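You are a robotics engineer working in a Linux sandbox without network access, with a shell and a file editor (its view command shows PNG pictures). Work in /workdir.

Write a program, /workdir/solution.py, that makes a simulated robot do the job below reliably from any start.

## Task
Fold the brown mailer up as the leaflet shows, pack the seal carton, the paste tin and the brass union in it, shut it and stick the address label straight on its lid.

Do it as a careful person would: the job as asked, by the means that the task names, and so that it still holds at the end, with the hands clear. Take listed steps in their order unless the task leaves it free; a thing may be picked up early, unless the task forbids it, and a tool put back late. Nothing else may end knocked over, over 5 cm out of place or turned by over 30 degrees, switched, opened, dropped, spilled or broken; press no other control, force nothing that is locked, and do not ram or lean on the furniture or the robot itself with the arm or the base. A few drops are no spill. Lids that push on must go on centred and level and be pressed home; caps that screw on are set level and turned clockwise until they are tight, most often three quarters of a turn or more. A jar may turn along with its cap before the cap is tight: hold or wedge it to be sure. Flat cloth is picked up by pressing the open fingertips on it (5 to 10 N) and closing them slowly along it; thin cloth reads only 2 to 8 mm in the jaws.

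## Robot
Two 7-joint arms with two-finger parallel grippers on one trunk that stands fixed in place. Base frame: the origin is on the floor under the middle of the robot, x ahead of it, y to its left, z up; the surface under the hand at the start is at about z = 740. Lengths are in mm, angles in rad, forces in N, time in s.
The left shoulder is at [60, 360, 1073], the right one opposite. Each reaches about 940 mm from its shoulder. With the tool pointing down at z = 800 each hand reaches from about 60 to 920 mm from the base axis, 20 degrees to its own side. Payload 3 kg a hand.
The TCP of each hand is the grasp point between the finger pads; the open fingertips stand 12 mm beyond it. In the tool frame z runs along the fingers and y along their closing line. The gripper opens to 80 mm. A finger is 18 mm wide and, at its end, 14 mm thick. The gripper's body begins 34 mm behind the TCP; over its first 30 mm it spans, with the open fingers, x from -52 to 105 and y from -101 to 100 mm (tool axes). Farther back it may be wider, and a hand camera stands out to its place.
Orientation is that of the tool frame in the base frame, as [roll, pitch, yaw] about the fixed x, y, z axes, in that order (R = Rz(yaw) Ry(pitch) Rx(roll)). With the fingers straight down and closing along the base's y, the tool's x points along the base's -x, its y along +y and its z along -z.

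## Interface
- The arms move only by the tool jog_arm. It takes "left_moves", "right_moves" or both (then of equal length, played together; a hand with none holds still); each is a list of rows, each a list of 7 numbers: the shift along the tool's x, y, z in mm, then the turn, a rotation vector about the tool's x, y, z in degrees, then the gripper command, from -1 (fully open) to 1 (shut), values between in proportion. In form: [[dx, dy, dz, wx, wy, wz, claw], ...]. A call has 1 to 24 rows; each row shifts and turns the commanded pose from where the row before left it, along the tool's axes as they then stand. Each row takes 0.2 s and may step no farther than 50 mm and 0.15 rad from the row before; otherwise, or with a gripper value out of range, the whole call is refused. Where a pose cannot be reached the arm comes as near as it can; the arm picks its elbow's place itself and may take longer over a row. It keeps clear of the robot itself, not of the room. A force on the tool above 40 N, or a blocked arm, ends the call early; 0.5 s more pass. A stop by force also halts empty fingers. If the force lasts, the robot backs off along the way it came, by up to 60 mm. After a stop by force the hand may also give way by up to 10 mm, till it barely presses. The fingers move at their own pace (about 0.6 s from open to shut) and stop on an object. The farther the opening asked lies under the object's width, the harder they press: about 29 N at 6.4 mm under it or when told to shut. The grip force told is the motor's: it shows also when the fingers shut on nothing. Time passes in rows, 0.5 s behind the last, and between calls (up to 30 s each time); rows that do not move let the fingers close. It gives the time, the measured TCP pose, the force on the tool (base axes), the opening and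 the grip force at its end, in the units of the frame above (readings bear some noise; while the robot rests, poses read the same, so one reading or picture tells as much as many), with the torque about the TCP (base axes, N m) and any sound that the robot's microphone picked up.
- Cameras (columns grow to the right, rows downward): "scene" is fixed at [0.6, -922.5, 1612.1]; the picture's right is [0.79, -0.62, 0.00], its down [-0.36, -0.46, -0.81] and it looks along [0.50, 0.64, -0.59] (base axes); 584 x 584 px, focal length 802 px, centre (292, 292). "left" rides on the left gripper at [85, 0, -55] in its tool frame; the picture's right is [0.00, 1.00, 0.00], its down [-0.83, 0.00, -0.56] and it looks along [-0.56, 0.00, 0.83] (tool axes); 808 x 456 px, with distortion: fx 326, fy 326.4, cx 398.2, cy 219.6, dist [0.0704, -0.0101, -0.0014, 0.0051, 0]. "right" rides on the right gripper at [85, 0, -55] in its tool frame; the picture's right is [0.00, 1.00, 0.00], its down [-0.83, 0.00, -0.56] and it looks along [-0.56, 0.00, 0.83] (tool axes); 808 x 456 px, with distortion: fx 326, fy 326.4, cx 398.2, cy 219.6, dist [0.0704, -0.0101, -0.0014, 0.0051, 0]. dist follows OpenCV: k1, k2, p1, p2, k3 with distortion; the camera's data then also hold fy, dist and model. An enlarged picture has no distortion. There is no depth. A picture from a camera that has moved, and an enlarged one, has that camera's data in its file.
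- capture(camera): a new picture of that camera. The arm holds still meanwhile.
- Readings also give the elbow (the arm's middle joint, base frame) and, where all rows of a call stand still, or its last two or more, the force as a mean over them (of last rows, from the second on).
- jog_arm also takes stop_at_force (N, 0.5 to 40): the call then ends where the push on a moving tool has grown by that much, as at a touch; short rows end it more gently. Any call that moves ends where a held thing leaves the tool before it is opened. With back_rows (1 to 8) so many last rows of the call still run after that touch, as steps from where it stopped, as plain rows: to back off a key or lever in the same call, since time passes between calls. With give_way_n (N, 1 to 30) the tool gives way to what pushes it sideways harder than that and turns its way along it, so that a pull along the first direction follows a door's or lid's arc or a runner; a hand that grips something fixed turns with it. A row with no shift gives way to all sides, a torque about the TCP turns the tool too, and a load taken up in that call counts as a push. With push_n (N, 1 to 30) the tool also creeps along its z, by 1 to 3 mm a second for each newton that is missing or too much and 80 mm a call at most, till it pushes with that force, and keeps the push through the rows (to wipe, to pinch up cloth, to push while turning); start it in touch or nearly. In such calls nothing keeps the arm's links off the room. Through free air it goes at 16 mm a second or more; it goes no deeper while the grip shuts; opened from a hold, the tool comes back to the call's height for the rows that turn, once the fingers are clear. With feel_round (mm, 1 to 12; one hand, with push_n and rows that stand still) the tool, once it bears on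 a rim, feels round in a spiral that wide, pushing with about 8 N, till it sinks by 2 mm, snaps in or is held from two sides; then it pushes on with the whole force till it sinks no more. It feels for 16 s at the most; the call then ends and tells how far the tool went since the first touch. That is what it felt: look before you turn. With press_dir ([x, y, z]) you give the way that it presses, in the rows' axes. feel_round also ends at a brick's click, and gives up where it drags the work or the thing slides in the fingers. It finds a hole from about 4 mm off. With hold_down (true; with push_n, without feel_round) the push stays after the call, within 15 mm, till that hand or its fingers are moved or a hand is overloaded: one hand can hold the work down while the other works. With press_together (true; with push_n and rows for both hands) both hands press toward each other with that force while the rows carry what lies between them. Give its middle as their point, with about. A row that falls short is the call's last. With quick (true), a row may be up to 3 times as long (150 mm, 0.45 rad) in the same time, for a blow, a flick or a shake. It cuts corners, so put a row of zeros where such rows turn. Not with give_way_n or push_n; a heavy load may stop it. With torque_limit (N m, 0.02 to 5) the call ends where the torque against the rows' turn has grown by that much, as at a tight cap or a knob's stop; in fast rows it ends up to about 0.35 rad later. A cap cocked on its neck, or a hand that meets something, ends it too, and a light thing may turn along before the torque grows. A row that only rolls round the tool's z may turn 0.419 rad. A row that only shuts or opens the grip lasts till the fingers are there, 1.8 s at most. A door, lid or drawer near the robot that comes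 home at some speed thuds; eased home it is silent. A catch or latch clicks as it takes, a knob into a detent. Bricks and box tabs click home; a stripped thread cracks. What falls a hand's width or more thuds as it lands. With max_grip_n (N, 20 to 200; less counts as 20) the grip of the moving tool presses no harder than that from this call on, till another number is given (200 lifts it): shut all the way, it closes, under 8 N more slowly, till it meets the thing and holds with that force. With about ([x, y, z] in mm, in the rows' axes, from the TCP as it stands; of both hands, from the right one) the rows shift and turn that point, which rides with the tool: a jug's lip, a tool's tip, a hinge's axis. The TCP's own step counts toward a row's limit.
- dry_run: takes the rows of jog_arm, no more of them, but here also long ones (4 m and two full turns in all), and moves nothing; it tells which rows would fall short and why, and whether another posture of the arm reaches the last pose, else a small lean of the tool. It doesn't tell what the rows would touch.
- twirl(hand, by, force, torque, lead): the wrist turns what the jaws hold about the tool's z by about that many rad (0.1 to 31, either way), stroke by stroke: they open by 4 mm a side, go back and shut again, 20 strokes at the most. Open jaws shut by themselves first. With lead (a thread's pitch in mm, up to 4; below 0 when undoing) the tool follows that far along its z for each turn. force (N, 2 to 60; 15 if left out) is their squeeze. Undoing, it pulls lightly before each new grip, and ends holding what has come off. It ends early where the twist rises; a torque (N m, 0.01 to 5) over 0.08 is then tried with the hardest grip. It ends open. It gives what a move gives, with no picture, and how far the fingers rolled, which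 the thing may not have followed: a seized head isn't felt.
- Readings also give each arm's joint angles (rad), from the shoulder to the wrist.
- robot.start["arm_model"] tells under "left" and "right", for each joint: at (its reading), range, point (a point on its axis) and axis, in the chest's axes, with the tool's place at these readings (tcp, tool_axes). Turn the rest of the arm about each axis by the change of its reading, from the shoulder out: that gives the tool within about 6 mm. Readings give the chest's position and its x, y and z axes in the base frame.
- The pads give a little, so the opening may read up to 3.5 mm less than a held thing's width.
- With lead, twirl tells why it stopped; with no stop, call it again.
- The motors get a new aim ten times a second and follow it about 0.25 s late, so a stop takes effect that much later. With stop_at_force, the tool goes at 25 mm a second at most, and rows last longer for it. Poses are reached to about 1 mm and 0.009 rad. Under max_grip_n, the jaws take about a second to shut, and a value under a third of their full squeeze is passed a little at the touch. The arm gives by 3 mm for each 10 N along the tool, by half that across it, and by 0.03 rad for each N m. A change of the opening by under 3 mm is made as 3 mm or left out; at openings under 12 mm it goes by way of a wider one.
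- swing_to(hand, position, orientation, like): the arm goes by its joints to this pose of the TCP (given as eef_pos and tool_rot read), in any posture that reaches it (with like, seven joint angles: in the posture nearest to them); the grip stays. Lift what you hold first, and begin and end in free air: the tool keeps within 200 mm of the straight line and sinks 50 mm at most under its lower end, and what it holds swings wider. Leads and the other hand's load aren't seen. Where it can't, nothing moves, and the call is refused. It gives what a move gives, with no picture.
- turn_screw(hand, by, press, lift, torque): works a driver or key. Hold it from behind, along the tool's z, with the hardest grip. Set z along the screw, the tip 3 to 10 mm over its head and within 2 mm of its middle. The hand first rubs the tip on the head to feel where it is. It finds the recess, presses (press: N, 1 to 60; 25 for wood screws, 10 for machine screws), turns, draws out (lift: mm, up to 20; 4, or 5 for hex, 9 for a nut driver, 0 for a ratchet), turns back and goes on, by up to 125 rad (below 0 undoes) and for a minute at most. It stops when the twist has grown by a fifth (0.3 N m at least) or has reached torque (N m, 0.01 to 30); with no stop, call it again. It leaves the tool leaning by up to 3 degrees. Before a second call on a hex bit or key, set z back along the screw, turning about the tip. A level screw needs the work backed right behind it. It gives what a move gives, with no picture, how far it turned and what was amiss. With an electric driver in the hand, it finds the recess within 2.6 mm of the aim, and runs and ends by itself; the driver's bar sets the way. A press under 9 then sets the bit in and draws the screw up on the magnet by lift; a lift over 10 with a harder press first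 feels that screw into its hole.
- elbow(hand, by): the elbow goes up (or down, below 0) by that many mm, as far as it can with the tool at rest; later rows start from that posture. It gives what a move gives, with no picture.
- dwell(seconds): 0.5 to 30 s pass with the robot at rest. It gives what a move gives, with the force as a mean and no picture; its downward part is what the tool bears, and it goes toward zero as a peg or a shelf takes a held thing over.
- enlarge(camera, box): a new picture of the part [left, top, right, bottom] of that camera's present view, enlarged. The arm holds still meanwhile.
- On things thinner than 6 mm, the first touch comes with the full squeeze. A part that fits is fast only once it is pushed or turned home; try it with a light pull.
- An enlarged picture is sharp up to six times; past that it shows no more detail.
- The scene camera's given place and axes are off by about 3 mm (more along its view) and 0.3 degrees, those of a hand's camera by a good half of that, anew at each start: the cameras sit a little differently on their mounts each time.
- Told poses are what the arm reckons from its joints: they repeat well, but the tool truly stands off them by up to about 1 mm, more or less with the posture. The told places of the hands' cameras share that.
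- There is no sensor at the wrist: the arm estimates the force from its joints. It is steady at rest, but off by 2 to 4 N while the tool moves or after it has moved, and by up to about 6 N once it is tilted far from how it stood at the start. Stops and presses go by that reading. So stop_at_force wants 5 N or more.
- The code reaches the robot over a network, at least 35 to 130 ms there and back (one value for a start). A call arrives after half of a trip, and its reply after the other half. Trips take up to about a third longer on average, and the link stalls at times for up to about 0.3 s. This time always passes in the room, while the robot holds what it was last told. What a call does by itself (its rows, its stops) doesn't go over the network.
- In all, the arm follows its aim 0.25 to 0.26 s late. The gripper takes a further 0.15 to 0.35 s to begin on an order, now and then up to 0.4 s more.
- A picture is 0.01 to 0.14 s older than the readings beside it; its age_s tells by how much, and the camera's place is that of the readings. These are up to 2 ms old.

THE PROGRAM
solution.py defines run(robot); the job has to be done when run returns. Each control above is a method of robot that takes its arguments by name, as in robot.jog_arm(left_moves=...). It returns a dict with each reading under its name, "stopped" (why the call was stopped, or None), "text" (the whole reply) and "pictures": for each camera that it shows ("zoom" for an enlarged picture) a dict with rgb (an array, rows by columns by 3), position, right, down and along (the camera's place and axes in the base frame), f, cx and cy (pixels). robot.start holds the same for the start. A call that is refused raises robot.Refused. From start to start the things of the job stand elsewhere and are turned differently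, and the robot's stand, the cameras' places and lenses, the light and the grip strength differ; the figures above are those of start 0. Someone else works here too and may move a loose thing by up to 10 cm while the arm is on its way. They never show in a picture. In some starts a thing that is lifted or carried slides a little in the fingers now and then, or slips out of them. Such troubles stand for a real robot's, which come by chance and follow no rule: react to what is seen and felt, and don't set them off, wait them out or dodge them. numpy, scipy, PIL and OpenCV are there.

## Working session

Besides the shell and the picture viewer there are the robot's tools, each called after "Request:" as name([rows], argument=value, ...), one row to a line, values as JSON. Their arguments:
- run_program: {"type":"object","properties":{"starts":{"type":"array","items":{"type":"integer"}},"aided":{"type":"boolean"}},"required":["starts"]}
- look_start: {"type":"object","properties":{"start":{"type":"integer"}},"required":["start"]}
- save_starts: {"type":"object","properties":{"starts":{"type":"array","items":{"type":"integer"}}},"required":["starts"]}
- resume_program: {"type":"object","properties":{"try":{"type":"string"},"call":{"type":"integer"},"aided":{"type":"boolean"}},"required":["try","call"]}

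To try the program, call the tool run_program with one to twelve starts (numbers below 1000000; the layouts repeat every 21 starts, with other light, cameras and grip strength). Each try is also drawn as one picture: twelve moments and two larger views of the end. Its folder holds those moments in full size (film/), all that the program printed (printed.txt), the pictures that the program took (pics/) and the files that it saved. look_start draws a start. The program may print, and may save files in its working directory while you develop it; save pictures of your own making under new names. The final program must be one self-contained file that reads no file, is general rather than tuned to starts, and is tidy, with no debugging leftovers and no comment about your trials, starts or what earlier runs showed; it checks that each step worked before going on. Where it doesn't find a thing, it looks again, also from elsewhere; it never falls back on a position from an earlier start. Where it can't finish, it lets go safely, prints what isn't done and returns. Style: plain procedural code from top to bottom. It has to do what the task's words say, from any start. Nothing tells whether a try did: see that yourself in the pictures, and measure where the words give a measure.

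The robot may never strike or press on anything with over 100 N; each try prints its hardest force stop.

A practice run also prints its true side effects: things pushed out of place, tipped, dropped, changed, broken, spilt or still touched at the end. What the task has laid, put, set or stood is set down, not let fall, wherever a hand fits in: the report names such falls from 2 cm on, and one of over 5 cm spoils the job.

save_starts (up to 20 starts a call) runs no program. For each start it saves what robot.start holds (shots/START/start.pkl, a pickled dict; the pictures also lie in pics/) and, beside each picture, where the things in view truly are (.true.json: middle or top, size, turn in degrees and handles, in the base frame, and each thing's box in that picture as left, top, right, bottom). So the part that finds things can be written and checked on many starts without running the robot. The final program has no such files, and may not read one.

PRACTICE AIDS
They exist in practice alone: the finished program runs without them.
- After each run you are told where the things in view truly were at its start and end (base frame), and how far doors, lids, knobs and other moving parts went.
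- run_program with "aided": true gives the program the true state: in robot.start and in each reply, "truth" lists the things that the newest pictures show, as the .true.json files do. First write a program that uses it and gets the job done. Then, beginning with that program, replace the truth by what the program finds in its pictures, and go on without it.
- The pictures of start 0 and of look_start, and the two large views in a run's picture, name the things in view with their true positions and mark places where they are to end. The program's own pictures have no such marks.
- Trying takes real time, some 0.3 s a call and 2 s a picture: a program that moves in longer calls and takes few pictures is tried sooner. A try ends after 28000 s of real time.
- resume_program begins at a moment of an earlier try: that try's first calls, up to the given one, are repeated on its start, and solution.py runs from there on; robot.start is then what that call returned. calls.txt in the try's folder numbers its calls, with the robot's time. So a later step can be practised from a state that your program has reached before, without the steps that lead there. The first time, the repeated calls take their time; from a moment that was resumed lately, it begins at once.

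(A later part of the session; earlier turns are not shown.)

View /workdir/runs/088_start1020/film.png

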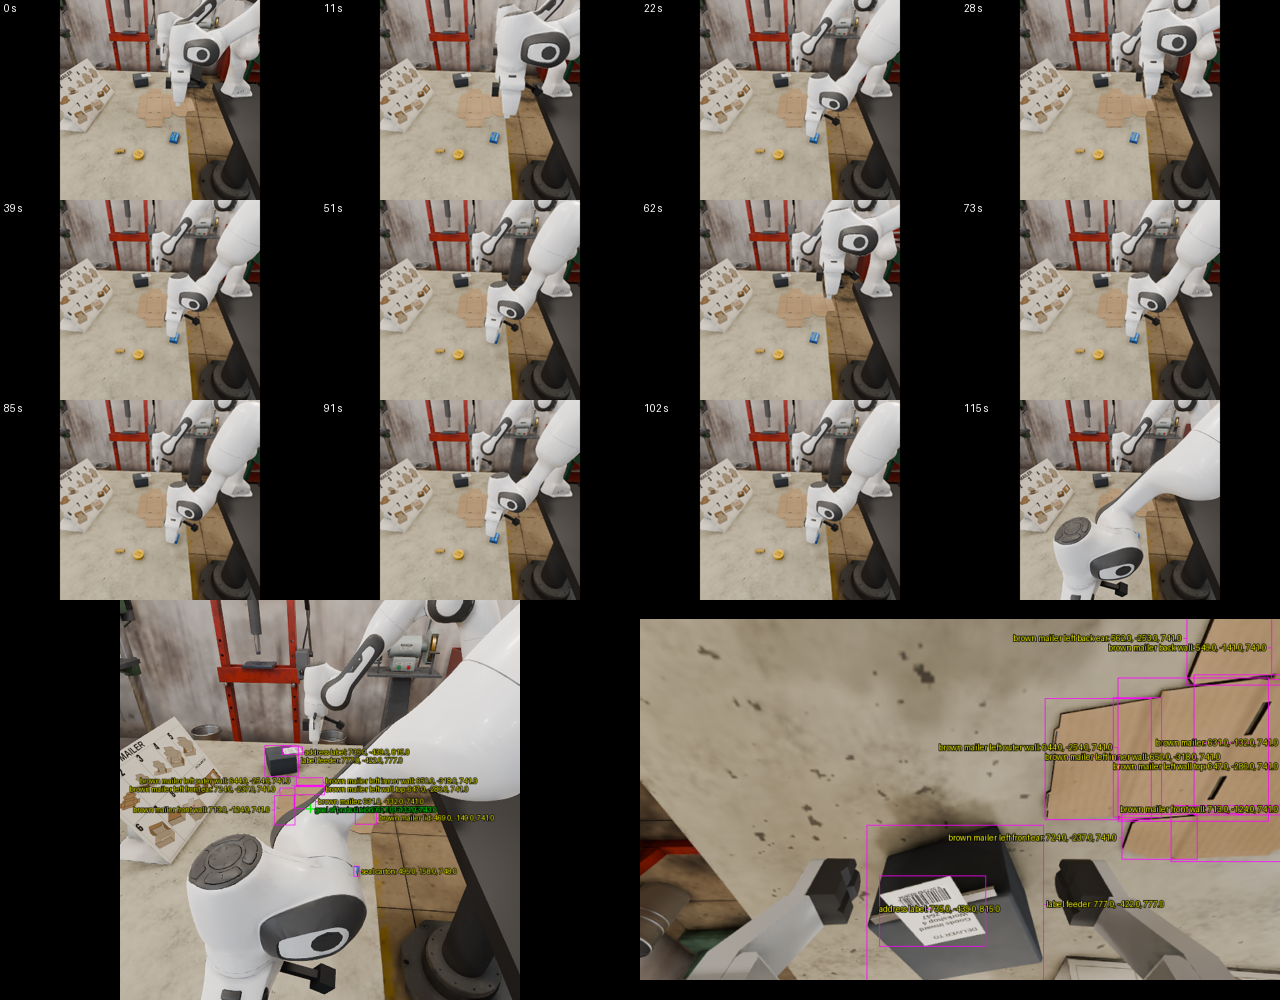

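```bash
cd /workdir; ls; wc -l src/*.py solution.py; cat src/d_goods.py
```

```text
build.sh
dev
exp.sh
final.sh
go.sh
pics
res.sh
runs
shots
solution.py
src
src_054
src_059
src_077
src_087
start0
tmp
   248 src/a_base.py
   174 src/b_see.py
   171 src/c_find.py
   239 src/d_goods.py
    75 src/e_square.py
   302 src/f_fold.py
   155 src/g_shut.py
   150 src/h_label.py
    84 src/x_main.py
    70 src/y_debug.py
     3 src/z_run.py
  1529 solution.py
  3200 total


# ---------------------------------------------------------------- the goods

# Where each good goes in the mailer, and how far the hand leans there to keep clear of the open lid.
SLOTS = {"brass union": (15, -29, 0), "paste tin": (31, 9, 10), "seal carton": (-36, -8, 0)}


def grasp(spot, closing, lean, height, gap):
    """The left hand's pose over a spot, closing along a heading and leaning toward its camera."""
    camera = unit(160 + wrap(closing + 90 - 160, 180))
    R = spin(np.cross(Z, [*camera, 0]), lean) @ upright(camera)
    return np.array([*spot, S.table + height + 6]) - (TIP - 6) * R[:, 2], R, gap


def clearance(point, pieces):
    """How far a point of the table lies from the nearest of some pieces, seen from above."""
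    return min(-cv2.pointPolygonTest(cv2.convexHull(piece[:, :2].astype(np.float32)), tuple(map(float, point)), True)
               for piece in pieces)


def other_goods(name):
    return [placed([good_shape(other)], *spot, yaw)[0] for other, (spot, yaw) in S.goods.items() if other != name]


def far_lean(spot):
    """The hand reaches far spots only when it leans back toward the robot."""
    return float(np.clip((np.linalg.norm(spot - SHOULDER) - 770) / 3.5, 0, 26))


def easiest_grip(name):
    """The closing heading and the width across which a good is taken with room for both fingers."""
    (spot, yaw), (long, short) = S.goods[name], SIZE[name]
    across = heading(spot - SHOULDER) + 90

    def merit(grip):
        closing, width = grip
        room = min(clearance(spot + k * (width / 2 + 15) * unit(closing), other_goods(name)) for k in (1, -1))
        return min(room, 22) - abs(wrap(closing - across, 180)) * (0.03 + far_lean(spot) / 100)

    grips = [(across + a, long) for a in range(0, 180, 15)] if long == short else [(yaw, long), (yaw + 90, short)]
    return max(grips, key=merit)


def seek_good(name):
    """Look for a good from farther up, round the spot where it was last seen."""
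    spot = S.goods[name][0]
    for dx, dy in ((-40, 0), (-130, 60), (-100, -70), (30, 40)):
        found = find_goods([look_ahead(-1, np.clip(spot[0] + dx, 440, 760), spot[1] + dy)], spot, 230)
        if name in found:
            S.goods[name] = found[name]
            return
    raise Failed("the %s was lost from sight" % name)


def pick(name, grip, lean=0.0):
    """Look at a good from close by and take it off the table. Gives the closing heading, the width and the lean."""
    for _ in range(4):
        spot = S.goods[name][0]
        closing, width = grip(name)
        leaning = max(lean, far_lean(spot))
        travel(-1, grasp(spot, closing, leaning, 70, OPEN))
        found = find_goods([look(-1)], spot, 180)
        if name not in found:
            seek_good(name)
            continue
        S.goods[name] = found[name]
        if np.linalg.norm(found[name][0] - spot) < 15 and abs(wrap(grip(name)[0] - closing, 180)) < 20:
            spot, closing = found[name][0], grip(name)[0]
            travel(-1, grasp(spot, closing, leaning, 30, width + 16))
            move(-1, grasp(spot, closing, leaning, 5, None), step=5, stop_at_force=10)
            move(-1, (None, None, 0), still=7, max_grip_n=20)
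            log("grip", name, width, opening(-1))
            if not width - 5 < opening(-1) < width + 4:
                raise Stopped("the %s is not in the jaws" % name)
            move(-1, grasp(spot, closing, leaning, 29, None), step=12)
            return closing, width, leaning
    raise Failed("the %s did not stay where it was seen" % name)


def release(gap):
    move(-1, (None, None, gap), still=3, max_grip_n=200)


def let_go(gap):
    """After a move that ended early: a good that is still in the jaws is lowered till it rests, and let go."""
    if S.gap[-1] == 0 and opening(-1) > 15:
        with suppress(Stopped):
            move(-1, (np.append(S.aim[-1][0][:2], S.table + 16),), step=5, stop_at_force=8)
    release(gap)
    S.aim[-1] = measured(-1)


def parking_merit(name, place):
    """How well a spot lies out of the way of the blank, of the hands and of the other goods; 0 is good enough."""
    x, y = place
    blank = [at(0, 0, 0) + piece @ S.axes.T for piece in mailer({})]
    return min(0, x - 715, 850 - x, y - 355, 490 - y, np.linalg.norm(place - work_middle()) - 280,
               clearance(place, other_goods(name)) - 58, clearance(place, blank) - 40)


def work_middle():
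    """Where the blank's middle lies when its front wall overhangs the table's edge."""
    return np.array([S.edge + 70 + MIDDLE[1], S.work[1]])


def park_goods():
    """Set the goods down where the folding will not disturb them."""
    places = [np.array([x, y], float) for x in range(725, 841, 15) for y in range(365, 486, 15)]
    aside(1)
    for _ in range(10):
        merits = {name: parking_merit(name, spot) for name, (spot, _) in S.goods.items()}
        name = min(merits, key=merits.get)
        if merits[name] > -8:
            return
        try:
            closing, width, lean = pick(name, easiest_grip)
            spot, yaw = S.goods[name]
            place = max(places, key=lambda place: parking_merit(name, place) + abs(place - [780, 425]).sum() / 200)
            move(-1, grasp(place, closing, lean, 29, 0), step=30)
            move(-1, grasp(place, closing, lean, 6, 0), step=8)
            S.goods[name] = place, yaw
            release(width + 16)
            rise(-1, 80)
        except Stopped:
            let_go(OPEN)
            S.goods[name] = S.aim[-1][0][:2], S.goods[name][1]
            seek_good(name)
    raise Failed("the goods could not be cleared from the blank's way")


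def packing_grip(name):
    """The carton goes into the mailer held across its short side, the union by its ends."""
    yaw, (long, short) = S.goods[name][1], SIZE[name]
    return {"seal carton": (yaw + 90, short), "brass union": (yaw, long)}.get(name) or easiest_grip(name)


def in_mailer(name):
    """The outline of a good in the mailer's frame."""
    spot, yaw = S.goods[name]
    return (placed([good_shape(name)], *spot, yaw)[0] - S.origin) @ S.axes


def lies_inside(name):
    return np.all(np.abs(in_mailer(name).mean(0)[:2]) < (90, HALF))


def lies_well(name):
    """Whether a good leaves room for the wings and the tuck flap, which come down inside the walls."""
    x, y, _ = in_mailer(name).T
    return lies_inside(name) and np.abs(x).max() < 77 and y.min() > -45


def reaching_in(x, y, z, lean, gap, turn=0.0):
    """The left hand's pose in the mailer, closing along its long side; z counts from the least height at which
    the hand's body clears the rim."""
    return tips((x, y - 0.18 * lean * max(z, 0) / 10, 16 + 0.43 * lean + z), tool(unit(turn - 90), (0, -lean)), gap)


def pass_the_lid():
    """Bring the left hand to a place from which it can go both before and behind the open lid."""
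    rise(-1, 190)
    move(-1, (at(-260, -40, S.aim[-1][0][2] - S.table),))
    swing(-1, S.aim[-1])


def look_in(names):
    """Measure the open mailer from above, and those of some goods that are seen in it."""
    if (S.aim[-1][0] - S.origin) @ S.axes[:, 1] > 20:
        pass_the_lid()
    for x in (-20, -45, 5):
        rise(-1, 190)
        travel(-1, tips((x, -66, 185), tool((-1, 0)), OPEN))
        view = look(-1)
        if find_mailer([view], {"lid": 0}):
            found = {name: lie for name, lie in find_goods([view], S.origin[:2], 130).items() if name in names}
            S.goods.update(found)
            return found
    raise Failed("the mailer was lost from sight")


def bring_over(name):
    """Take a good off the table and carry it over the rim. It stays low as long as it can, in case it slips."""
    _, y, lean = SLOTS[name]
    pass_the_lid()
    _, width, lean = pick(name, packing_grip, lean)
    travel(-1, reaching_in(-255, 110, 14 - 0.43 * lean, lean, 0))
    move(-1, reaching_in(-255, y, 14 - 0.43 * lean, lean, 0), reaching_in(-205, y - 10, 16, lean, 0))
    move(-1, reaching_in(-150, y - 10, 62, lean, 0), reaching_in(*SLOTS[name][:2], 62, lean, 0))
    return width, lean


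def take_up(name):
    """Take hold of a good that lies in the mailer, and lift it over the others."""
    (x, y, _), (long, short) = in_mailer(name).mean(0), SIZE[name]
    yaw = wrap(S.goods[name][1] - heading(S.axes[:, 0]), 180) * (long != short)
    width, turn = (long if abs(yaw) < 45 else short), np.clip(wrap(yaw, 90), -15, 15)
    gap = min(width + 10 + long * np.sin(np.radians(abs(wrap(yaw, 90) - turn))), OPEN)
    x, y = np.clip(x, gap / 2 - 60, 60 - gap / 2), np.clip(y, -38, 12)
    lean = np.clip(y + 3, 0, 10)
    travel(-1, reaching_in(x, min(y, -10), 130, lean, gap, turn))
    move(-1, reaching_in(x, y, 60, lean, gap, turn), reaching_in(x, y, 25, lean, gap, turn), step=25)
    with suppress(Stopped):
        move(-1, reaching_in(x, y, -2, lean, gap, turn), step=4, stop_at_force=6)
    move(-1, (None, None, 0), still=7, max_grip_n=20)
    log("regrip", name, width, opening(-1))
    if opening(-1) < short - 5:
        raise Stopped("the %s is not in the jaws" % name)
    move(-1, (S.aim[-1][0] + 22 * Z,), step=8)
    move(-1, reaching_in(*SLOTS[name][:2], 22, lean, 0), step=12)
    return opening(-1), lean


def pack():
    """Set the goods into the mailer one by one. One that slips is sought and taken up again."""
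    set_down = set()
    fetch_mailer()
    aside(1)
    for _ in range(9):
        name = next((name for name in SLOTS if name not in set_down or not lies_well(name)), None)
        if name is None:
            return pass_the_lid()
        set_down.discard(name)
        try:
            width, lean = take_up(name) if lies_inside(name) else bring_over(name)
            move(-1, reaching_in(*SLOTS[name][:2], 22, lean, 0), step=25)
            move(-1, reaching_in(*SLOTS[name][:2], 2.5, lean, 0), step=4, stop_at_force=8)
            release(width + 6)
            set_down.add(name)
        except Stopped:
            let_go(min(opening(-1) + 8, OPEN))
        if S.aim[-1][0][2] < S.table + 110:
            S.goods[name] = S.aim[-1][0][:2], S.goods[name][1]
            back_off(-1, 70)
        if name not in look_in({name, *set_down}):
            set_down.discard(name)
            seek_good(name)
        log("packed", {n: in_mailer(n).mean(0)[0] for n in set_down}, {n: in_mailer(n).mean(0)[1] for n in set_down})
    raise Failed("the goods could not all be set into the mailer")
```

```bash
cd /workdir; cat src/a_base.py; cat src/x_main.py; cat go.sh final.sh res.sh exp.sh
```

```text
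import re
from contextlib import suppress
from types import SimpleNamespace

import cv2
import numpy as np
from scipy.ndimage import binary_fill_holes
from scipy.optimize import minimize
from scipy.spatial.transform import Rotation as Rot

# Sides are +1 (right) and -1 (left). The mailer's frame has its origin on the table under the middle of
# the bottom panel, x along the long side to the right, y toward the lid and z up.
HAND = {1: "right", -1: "left"}
TIP, THICK, WIDE = 12.3, 14.3, 18.0     # fingertip beyond the TCP, its thickness and its width
NARROW, OPEN = 6.0, 78.0                # jaw openings for pushing with both fingers or with one
HALF = 53.5                             # middle of the bottom to the front and back creases
X, Y, Z = np.eye(3)
SHOULDER = np.array([60.0, 360.0])      # of the left arm, which handles the goods
FAR, SIDE = 960.0, 525.0                 # how far ahead and to either side the job's things are sought
WORK = (560.0, 150.0)                   # where both hands reach the mailer well
FEEDER = ((-1, 104), (-58, 58), (0, 74))        # its extent, from the middle of the label on it
EASY = (0.3, 0.1, 0.0, 2.3, 0.0, 0.9, -1.3)     # joint angles far from every stop, with the fingers down
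SIZE = {"seal carton": (60, 40), "paste tin": (49, 49), "brass union": (46, 20)}

S = SimpleNamespace(robot=None, read={}, aim={}, gap={}, mover=1, clicks=0, mount={s: np.zeros(3) for s in HAND},
                    table=740.0, edge=520.0, work=np.array(WORK), origin=None, axes=None, folds={}, goods={},
                    label=None, stuck=None)


class Failed(Exception):
    """A step could not be brought to its end."""


class Stopped(Failed):
    """A move ended early."""


def spin(axis, degrees):
    axis = np.asarray(axis, float)
    return Rot.from_rotvec(np.radians(degrees) * axis / np.linalg.norm(axis)).as_matrix()


def unit(degrees):
    return np.array([np.cos(np.radians(degrees)), np.sin(np.radians(degrees))])


def heading(v):
    return float(np.degrees(np.arctan2(v[1], v[0])))


def wrap(degrees, period=360.0):
    return (degrees + period / 2) % period - period / 2


# ---------------------------------------------------------------- moving the arms

def note(reply):
    S.read.update({k: v for k, v in reply.items() if k != "pictures"})
    S.clicks += sum(line.count("click") for line in reply.get("text", "").splitlines() if line.startswith("heard"))
    return reply


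def measured(s):
    h = HAND[s]
    return np.array(S.read[h + "_eef_pos"], float), Rot.from_euler("xyz", S.read[h + "_tool_rot"]).as_matrix()


def force(s):
    return np.array(S.read[HAND[s] + "_wrist_force"], float)


def opening(s):
    return S.read[HAND[s] + "_opening"]


def claw(gap):
    return float(np.clip(1 - gap / 40, -1, 1))


def meets_feeder(p, R, gap):
    """Whether a hand in this pose would reach into the feeder, which stands fast on the table."""
    if S.label is None:
        return False
    hand = [(x, y, z) for x in (-20, 20) for y in np.linspace(-102, 102, 7) for z in (-34, -105)]
    hand += [(x, y, -46) for x in (-53, 77, 111) for y in (-15, 15)] + [(0, k * (gap / 2 + THICK), TIP) for k in (1, -1)]
    points = (hand @ R.T + p - [*S.label[:2], S.table]) @ spin(Z, S.label[2])
    return np.all((points > np.min(FEEDER, 1) - 5) & (points < np.max(FEEDER, 1) + 5), axis=1).any()


def move(s, *poses, step=45.0, still=0, **options):
    """Take one hand through poses (point, axes, opening); None keeps a part. The robot halts when card slides
    out from between the fingers; unless they were shut on it, that is no harm and the move goes on."""
    (p, R), gap, way = S.aim[s], S.gap[s], []
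    gripping, S.mover = gap == 0, s
    for pose in poses:
        q, Q, gap = [old if new is None else new for new, old in zip((*pose, None, None), (p, R, gap))]
        w = Rot.from_matrix(R.T @ Q).as_rotvec()
        n = max(1, int(np.ceil(max(np.linalg.norm(q - p) / step, np.linalg.norm(w) / 0.14))))
        way += [(p + (q - p) * k / n, R @ Rot.from_rotvec(w * k / n).as_matrix(), gap) for k in range(1, n + 1)]
        p, R = q, Q
    way += [(p, R, gap)] * still
    if any(meets_feeder(*pose) for pose in way) and not meets_feeder(*S.aim[s], S.gap[s]):
        raise Stopped("the feeder is in the %s hand's way" % HAND[s])
    while way:
        part = way[:24]
        rows = [[*(A.T @ (b - a)).tolist(), *Rot.from_matrix(A.T @ B).as_rotvec(degrees=True).tolist(), claw(gap)]
                for (a, A, *_), (b, B, gap) in zip([S.aim[s]] + part, part)]
        reply = note(S.robot.jog_arm(**{HAND[s] + "_moves": rows}, **options))
        S.aim[s], S.gap[s] = part[-1][:2], part[-1][2]
        if reply["stopped"] or "out of reach" in reply["text"]:
            debug_stop(s, reply, p)
            for side in (HAND if reply["stopped"] else [s]):
                S.aim[side] = measured(side)
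            halt = re.search(r"row (\d+).*left the tool", reply["stopped"] or "")
            if halt and not gripping:
                return move(s, *way[int(halt[1]) - 1:], step=step + 3, **options)
            raise Stopped(reply["stopped"] or "the %s hand did not reach its pose" % HAND[s])
        way = way[24:]


def jaws(s, gap):
    return move(s, (None, None, gap), still=3)


def bite(s, thinnest, thickest):
    """Shut the jaws, and make sure by their opening that they hold what they should."""
    move(s, (None, None, 0), still=5)
    log("bite", opening(s))
    if not thinnest <= opening(s) <= thickest:
        raise Stopped("the %s hand missed its grip" % HAND[s])


def wait(seconds):
    note(S.robot.dwell(seconds=seconds))


def press(s, newtons, hold=False):
    """Creep along the fingers till they push with this force; with hold the push stays on."""
    for last in (False, False, True):
        try:
            return move(s, still=6, push_n=newtons, **({"hold_down": True} if hold else {}))
        except Stopped:
            if last:
                raise


def back_off(s, distance=40.0):
    """Draw the hand back along its fingers, and take its aim from where it then stands."""
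    p, R = S.aim[s]
    move(s, (p - distance * R[:, 2],), step=20, still=1)
    S.aim[s] = measured(s)


def upright(camera):
    """Fingers straight down, with the hand's camera toward this direction of the base frame."""
    x = np.array([camera[0], camera[1], 0.0]) / np.hypot(camera[0], camera[1])
    return np.column_stack([x, np.cross(-Z, x), -Z])


def tilt_of(R):
    axis = np.cross(-Z, R[:, 2])
    return axis / max(np.linalg.norm(axis), 1e-9) * np.arccos(np.clip(-R[2, 2], -1, 1))


def travel(s, pose):
    """Go straight to a pose in free air. The wrist turns by way of the outward side, clear of its stop."""
    (p, R), (q, Q) = S.aim[s], pose[:2]
    tilts = [tilt_of(A) for A in (R, Q)]
    middles = [53 + s * heading(point[:2] - SHOULDER * (1, -s)) for point in (p, q)]
    turns = [m + wrap(s * (heading(Rot.from_rotvec(-t).apply(A[:, 0])) - 180) - m)
             for m, t, A in zip(middles, tilts, (R, Q))]
    n = int(abs(turns[1] - turns[0]) // 30) + 1
    way = [(p + (q - p) * u, Rot.from_rotvec(tilts[0] + (tilts[1] - tilts[0]) * u).as_matrix()
            @ upright(unit(180 + s * (turns[0] + (turns[1] - turns[0]) * u))), *pose[2:])
           for u in np.arange(1, n + 1) / n]
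    return move(s, *way)


def swing(s, pose, like=EASY):
    """Go by the joints to a pose in free air, in the posture nearest to a given one; this unwinds the arm."""
    with suppress(S.robot.Refused):
        note(S.robot.swing_to(hand=HAND[s], position=pose[0].tolist(), like=list(like),
                              orientation=Rot.from_matrix(pose[1]).as_euler("xyz").tolist()))
        S.aim[s] = measured(s)


# ---------------------------------------------------------------- poses in the mailer's frame

def place_mailer(x, y, yaw):
    S.origin, S.axes = np.array([x, y, S.table]), spin(Z, yaw)


def at(x, y, z):
    return S.origin + S.axes @ [x, y, z]


def tool(camera, lean=(0, 0)):
    """Tool axes with the camera toward one direction and the hand leaning toward another by so many degrees."""
    R = upright(S.axes @ [*camera, 0])
    if np.hypot(*lean) > 0:
        R = spin(np.cross(Z, S.axes @ [*lean, 0]), np.hypot(*lean)) @ R
    return R


def tips(point, R, gap, finger=None, depth=0.0):
    """The pose with the middle of the fingertips at a point, or else with the tip of the finger that lies
    toward a given direction there, at some depth behind its pad."""
    p = at(*point) - TIP * R[:, 2]
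    if finger is not None:
        p = p - R[:, 1] * np.sign(R[:, 1] @ S.axes @ [*finger, 0]) * (gap / 2 + depth)
    return p, R, gap


def swung(pose, pivot, axis, degrees):
    """A pose turned about an axis of the mailer's frame."""
    T, c = spin(S.axes @ axis, degrees), at(*pivot)
    return (c + T @ (pose[0] - c), T @ pose[1], *pose[2:])


def drawn_back(pose, distance):
    return (pose[0] - distance * pose[1][:, 2], *pose[1:])


def rise(s, height):
    """Bring a hand straight up, if it is lower than this over the table."""
    move(s, (np.append(S.aim[s][0][:2], max(S.aim[s][0][2], S.table + height)),))


def aside(s, R=None, gap=None):
    """Bring a hand to its waiting place beside the mailer and turn it there. A wrist that has flipped over
    while the hand leant toward the shoulder is unwound on the way."""
    place = np.array([S.origin[0], -s * (max(-s * S.origin[1], -s * S.work[1]) + 290), S.table + 130])
    rise(s, 130)
    if abs(S.read[HAND[s] + "_joint angles"][4]) > 1.6:
        move(s, (place,), (place + [0, -s * 40, 100],))
        swing(s, (S.aim[s][0], upright((0, -s))))
    travel(s, (place, S.aim[s][1] if R is None else R, gap))


def free_hands():
    """After a move that ended early: draw that hand back while the other still holds the card, then the other."""
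    for s in 2 * [S.mover, -S.mover]:
        if S.aim[s][0][2] < S.table + 110:
            with suppress(Stopped):
                jaws(s, max(S.gap[s], 40))
                back_off(s, 70)
        with suppress(Stopped):
            aside(s)


# ---------------------------------------------------------------- the job

def fold(action, expected, least):
    """Repeat an action till some creases are seen to stand at least so far folded."""
    for _ in range(3):
        try:
            action()
        except Stopped:
            free_hands()
        inspect(expected)
        if all(S.folds[name] >= least[name] for name in least):
            return
    raise Failed("it did not stay folded: " + ", ".join(least))


def fold_walls():
    fold(lambda: (square_blank(), fold_front()), dict(bottom=0, front=68, back=22, lid=0), dict(front=55))
    checkpoint("front")
    fold(fold_back, dict(bottom=0, front=68, back=86, lid=0), dict(back=72))
    checkpoint("back")


def fold_in_ears():
    for s in (-1, 1):
        ears = [HAND[s] + " front ear", HAND[s] + " back ear"]
        fold(lambda: fold_ears(s), dict(dict.fromkeys(ears, 94), front=68, back=75, lid=0), dict.fromkeys(ears, 70))
        checkpoint("ears%d" % s)


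def close_sides():
    for s in (1, -1):
        panels, clicks = [HAND[s] + part for part in (" outer", " top", " inner")], S.clicks
        for _ in range(2):
            fold(lambda: fold_side(s), dict(dict.fromkeys(panels, 90), front=90, back=90, lid=0),
                 dict(zip(panels, (82, 45, 45))))
            if S.clicks >= clicks + 2:
                break
        checkpoint("side%d" % s)


def shut_mailer():
    for s in (-1, 1):
        fold(lambda: fold_wing(s), {HAND[s] + " wing": 96, "lid": 2, "tuck": 0}, {HAND[s] + " wing": 80})
        checkpoint("wing%d" % s)
    fold(fold_tuck, dict(lid=2, tuck=48), dict(tuck=33))
    checkpoint("tuck")
    fold(tuck_in, dict(lid=82, tuck=95), dict(lid=68, tuck=80))
    checkpoint("tucked")


STEPS = (("finding the things", survey), ("setting the goods aside", park_goods),
         ("folding up the front and back walls", fold_walls), ("folding in the ears", fold_in_ears),
         ("locking the side walls", close_sides), ("packing the goods", pack),
         ("tucking in the lid", shut_mailer), ("pressing the lid home", press_lid),
         ("sticking on the label", stick_label), ("smoothing the label", smooth_label))


def work(steps):
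    """Take the steps in their order. One that is cut short by a stopped move is begun once more."""
    for k, (name, step) in enumerate(steps):
        try:
            try:
                step()
            except Stopped:
                free_hands()
                step()
            checkpoint(step.__name__)
        except (Failed, S.robot.Refused) as trouble:
            with suppress(Stopped, S.robot.Refused):
                free_hands()
            print("Stopped at %s: %s. Not done: %s." % (name, trouble, ", ".join(name for name, _ in steps[k:])))
            return
    print("The mailer is folded, packed, shut and labelled.")


def run(robot):
    S.robot = robot
    note(robot.start)
    for s in HAND:
        S.aim[s], S.gap[s] = measured(s), opening(s)
    place_mailer(*WORK, -90)
    work(STEPS)
#!/bin/sh
# usage: go.sh 'python statements'  -> dev main
printf 'def run(robot):\n    begin(robot)\n    %s\n' "$1" > src/z_run.py; sh build.sh
#!/bin/sh
# builds the stripped solution.py
python3 - <<'P'
import glob,re,ast
t=''.join(open(f).read() for f in sorted(glob.glob('/workdir/src/[a-x]_*.py')))
t=''.join(l for l in t.splitlines(True) if not re.match(r'\s*(report|show|log|debug_stop|checkpoint|dev_look)\(',l))
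ast.parse(t); assert not re.search(r'\bD\.|\b(report|show|debug_stop|checkpoint|dev_look)\(',t)
open('/workdir/solution.py','w').write(t); print(len(t.splitlines()),'lines; longest',max(map(len,t.splitlines())))
P
python3 -m pyflakes solution.py 2>&1 | head
#!/bin/sh
# usage: res.sh RUN checkpoint 'statements' -> dev main that resumes
python3 - "$@" <<'P'
import sys,pickle
run,cp,st=sys.argv[1:4];b=open(f'runs/{run}/cp_{cp}.pkl','rb').read()
open('src/z_run.py','w').write('def run(robot):\n    restore(robot, %r)\n    %s\n'%(b,st));print('call',pickle.loads(b)[2])
P
sh build.sh
#!/bin/sh
# usage: exp.sh RUN checkpoint  < body   -> dev main that resumes with a body given on stdin (no indent)
cat > tmp/body.py
python3 - "$@" <<'P'
import sys,pickle,textwrap
run,cp=sys.argv[1:3];b=open(f'runs/{run}/cp_{cp}.pkl','rb').read()
open('src/z_run.py','w').write('def run(robot):\n    restore(robot, %r)\n%s\n'%(b,textwrap.indent(open('tmp/body.py').read(),'    ')));print('call',pickle.loads(b)[2])
P
sh build.sh 2>&1 | tail -3
```

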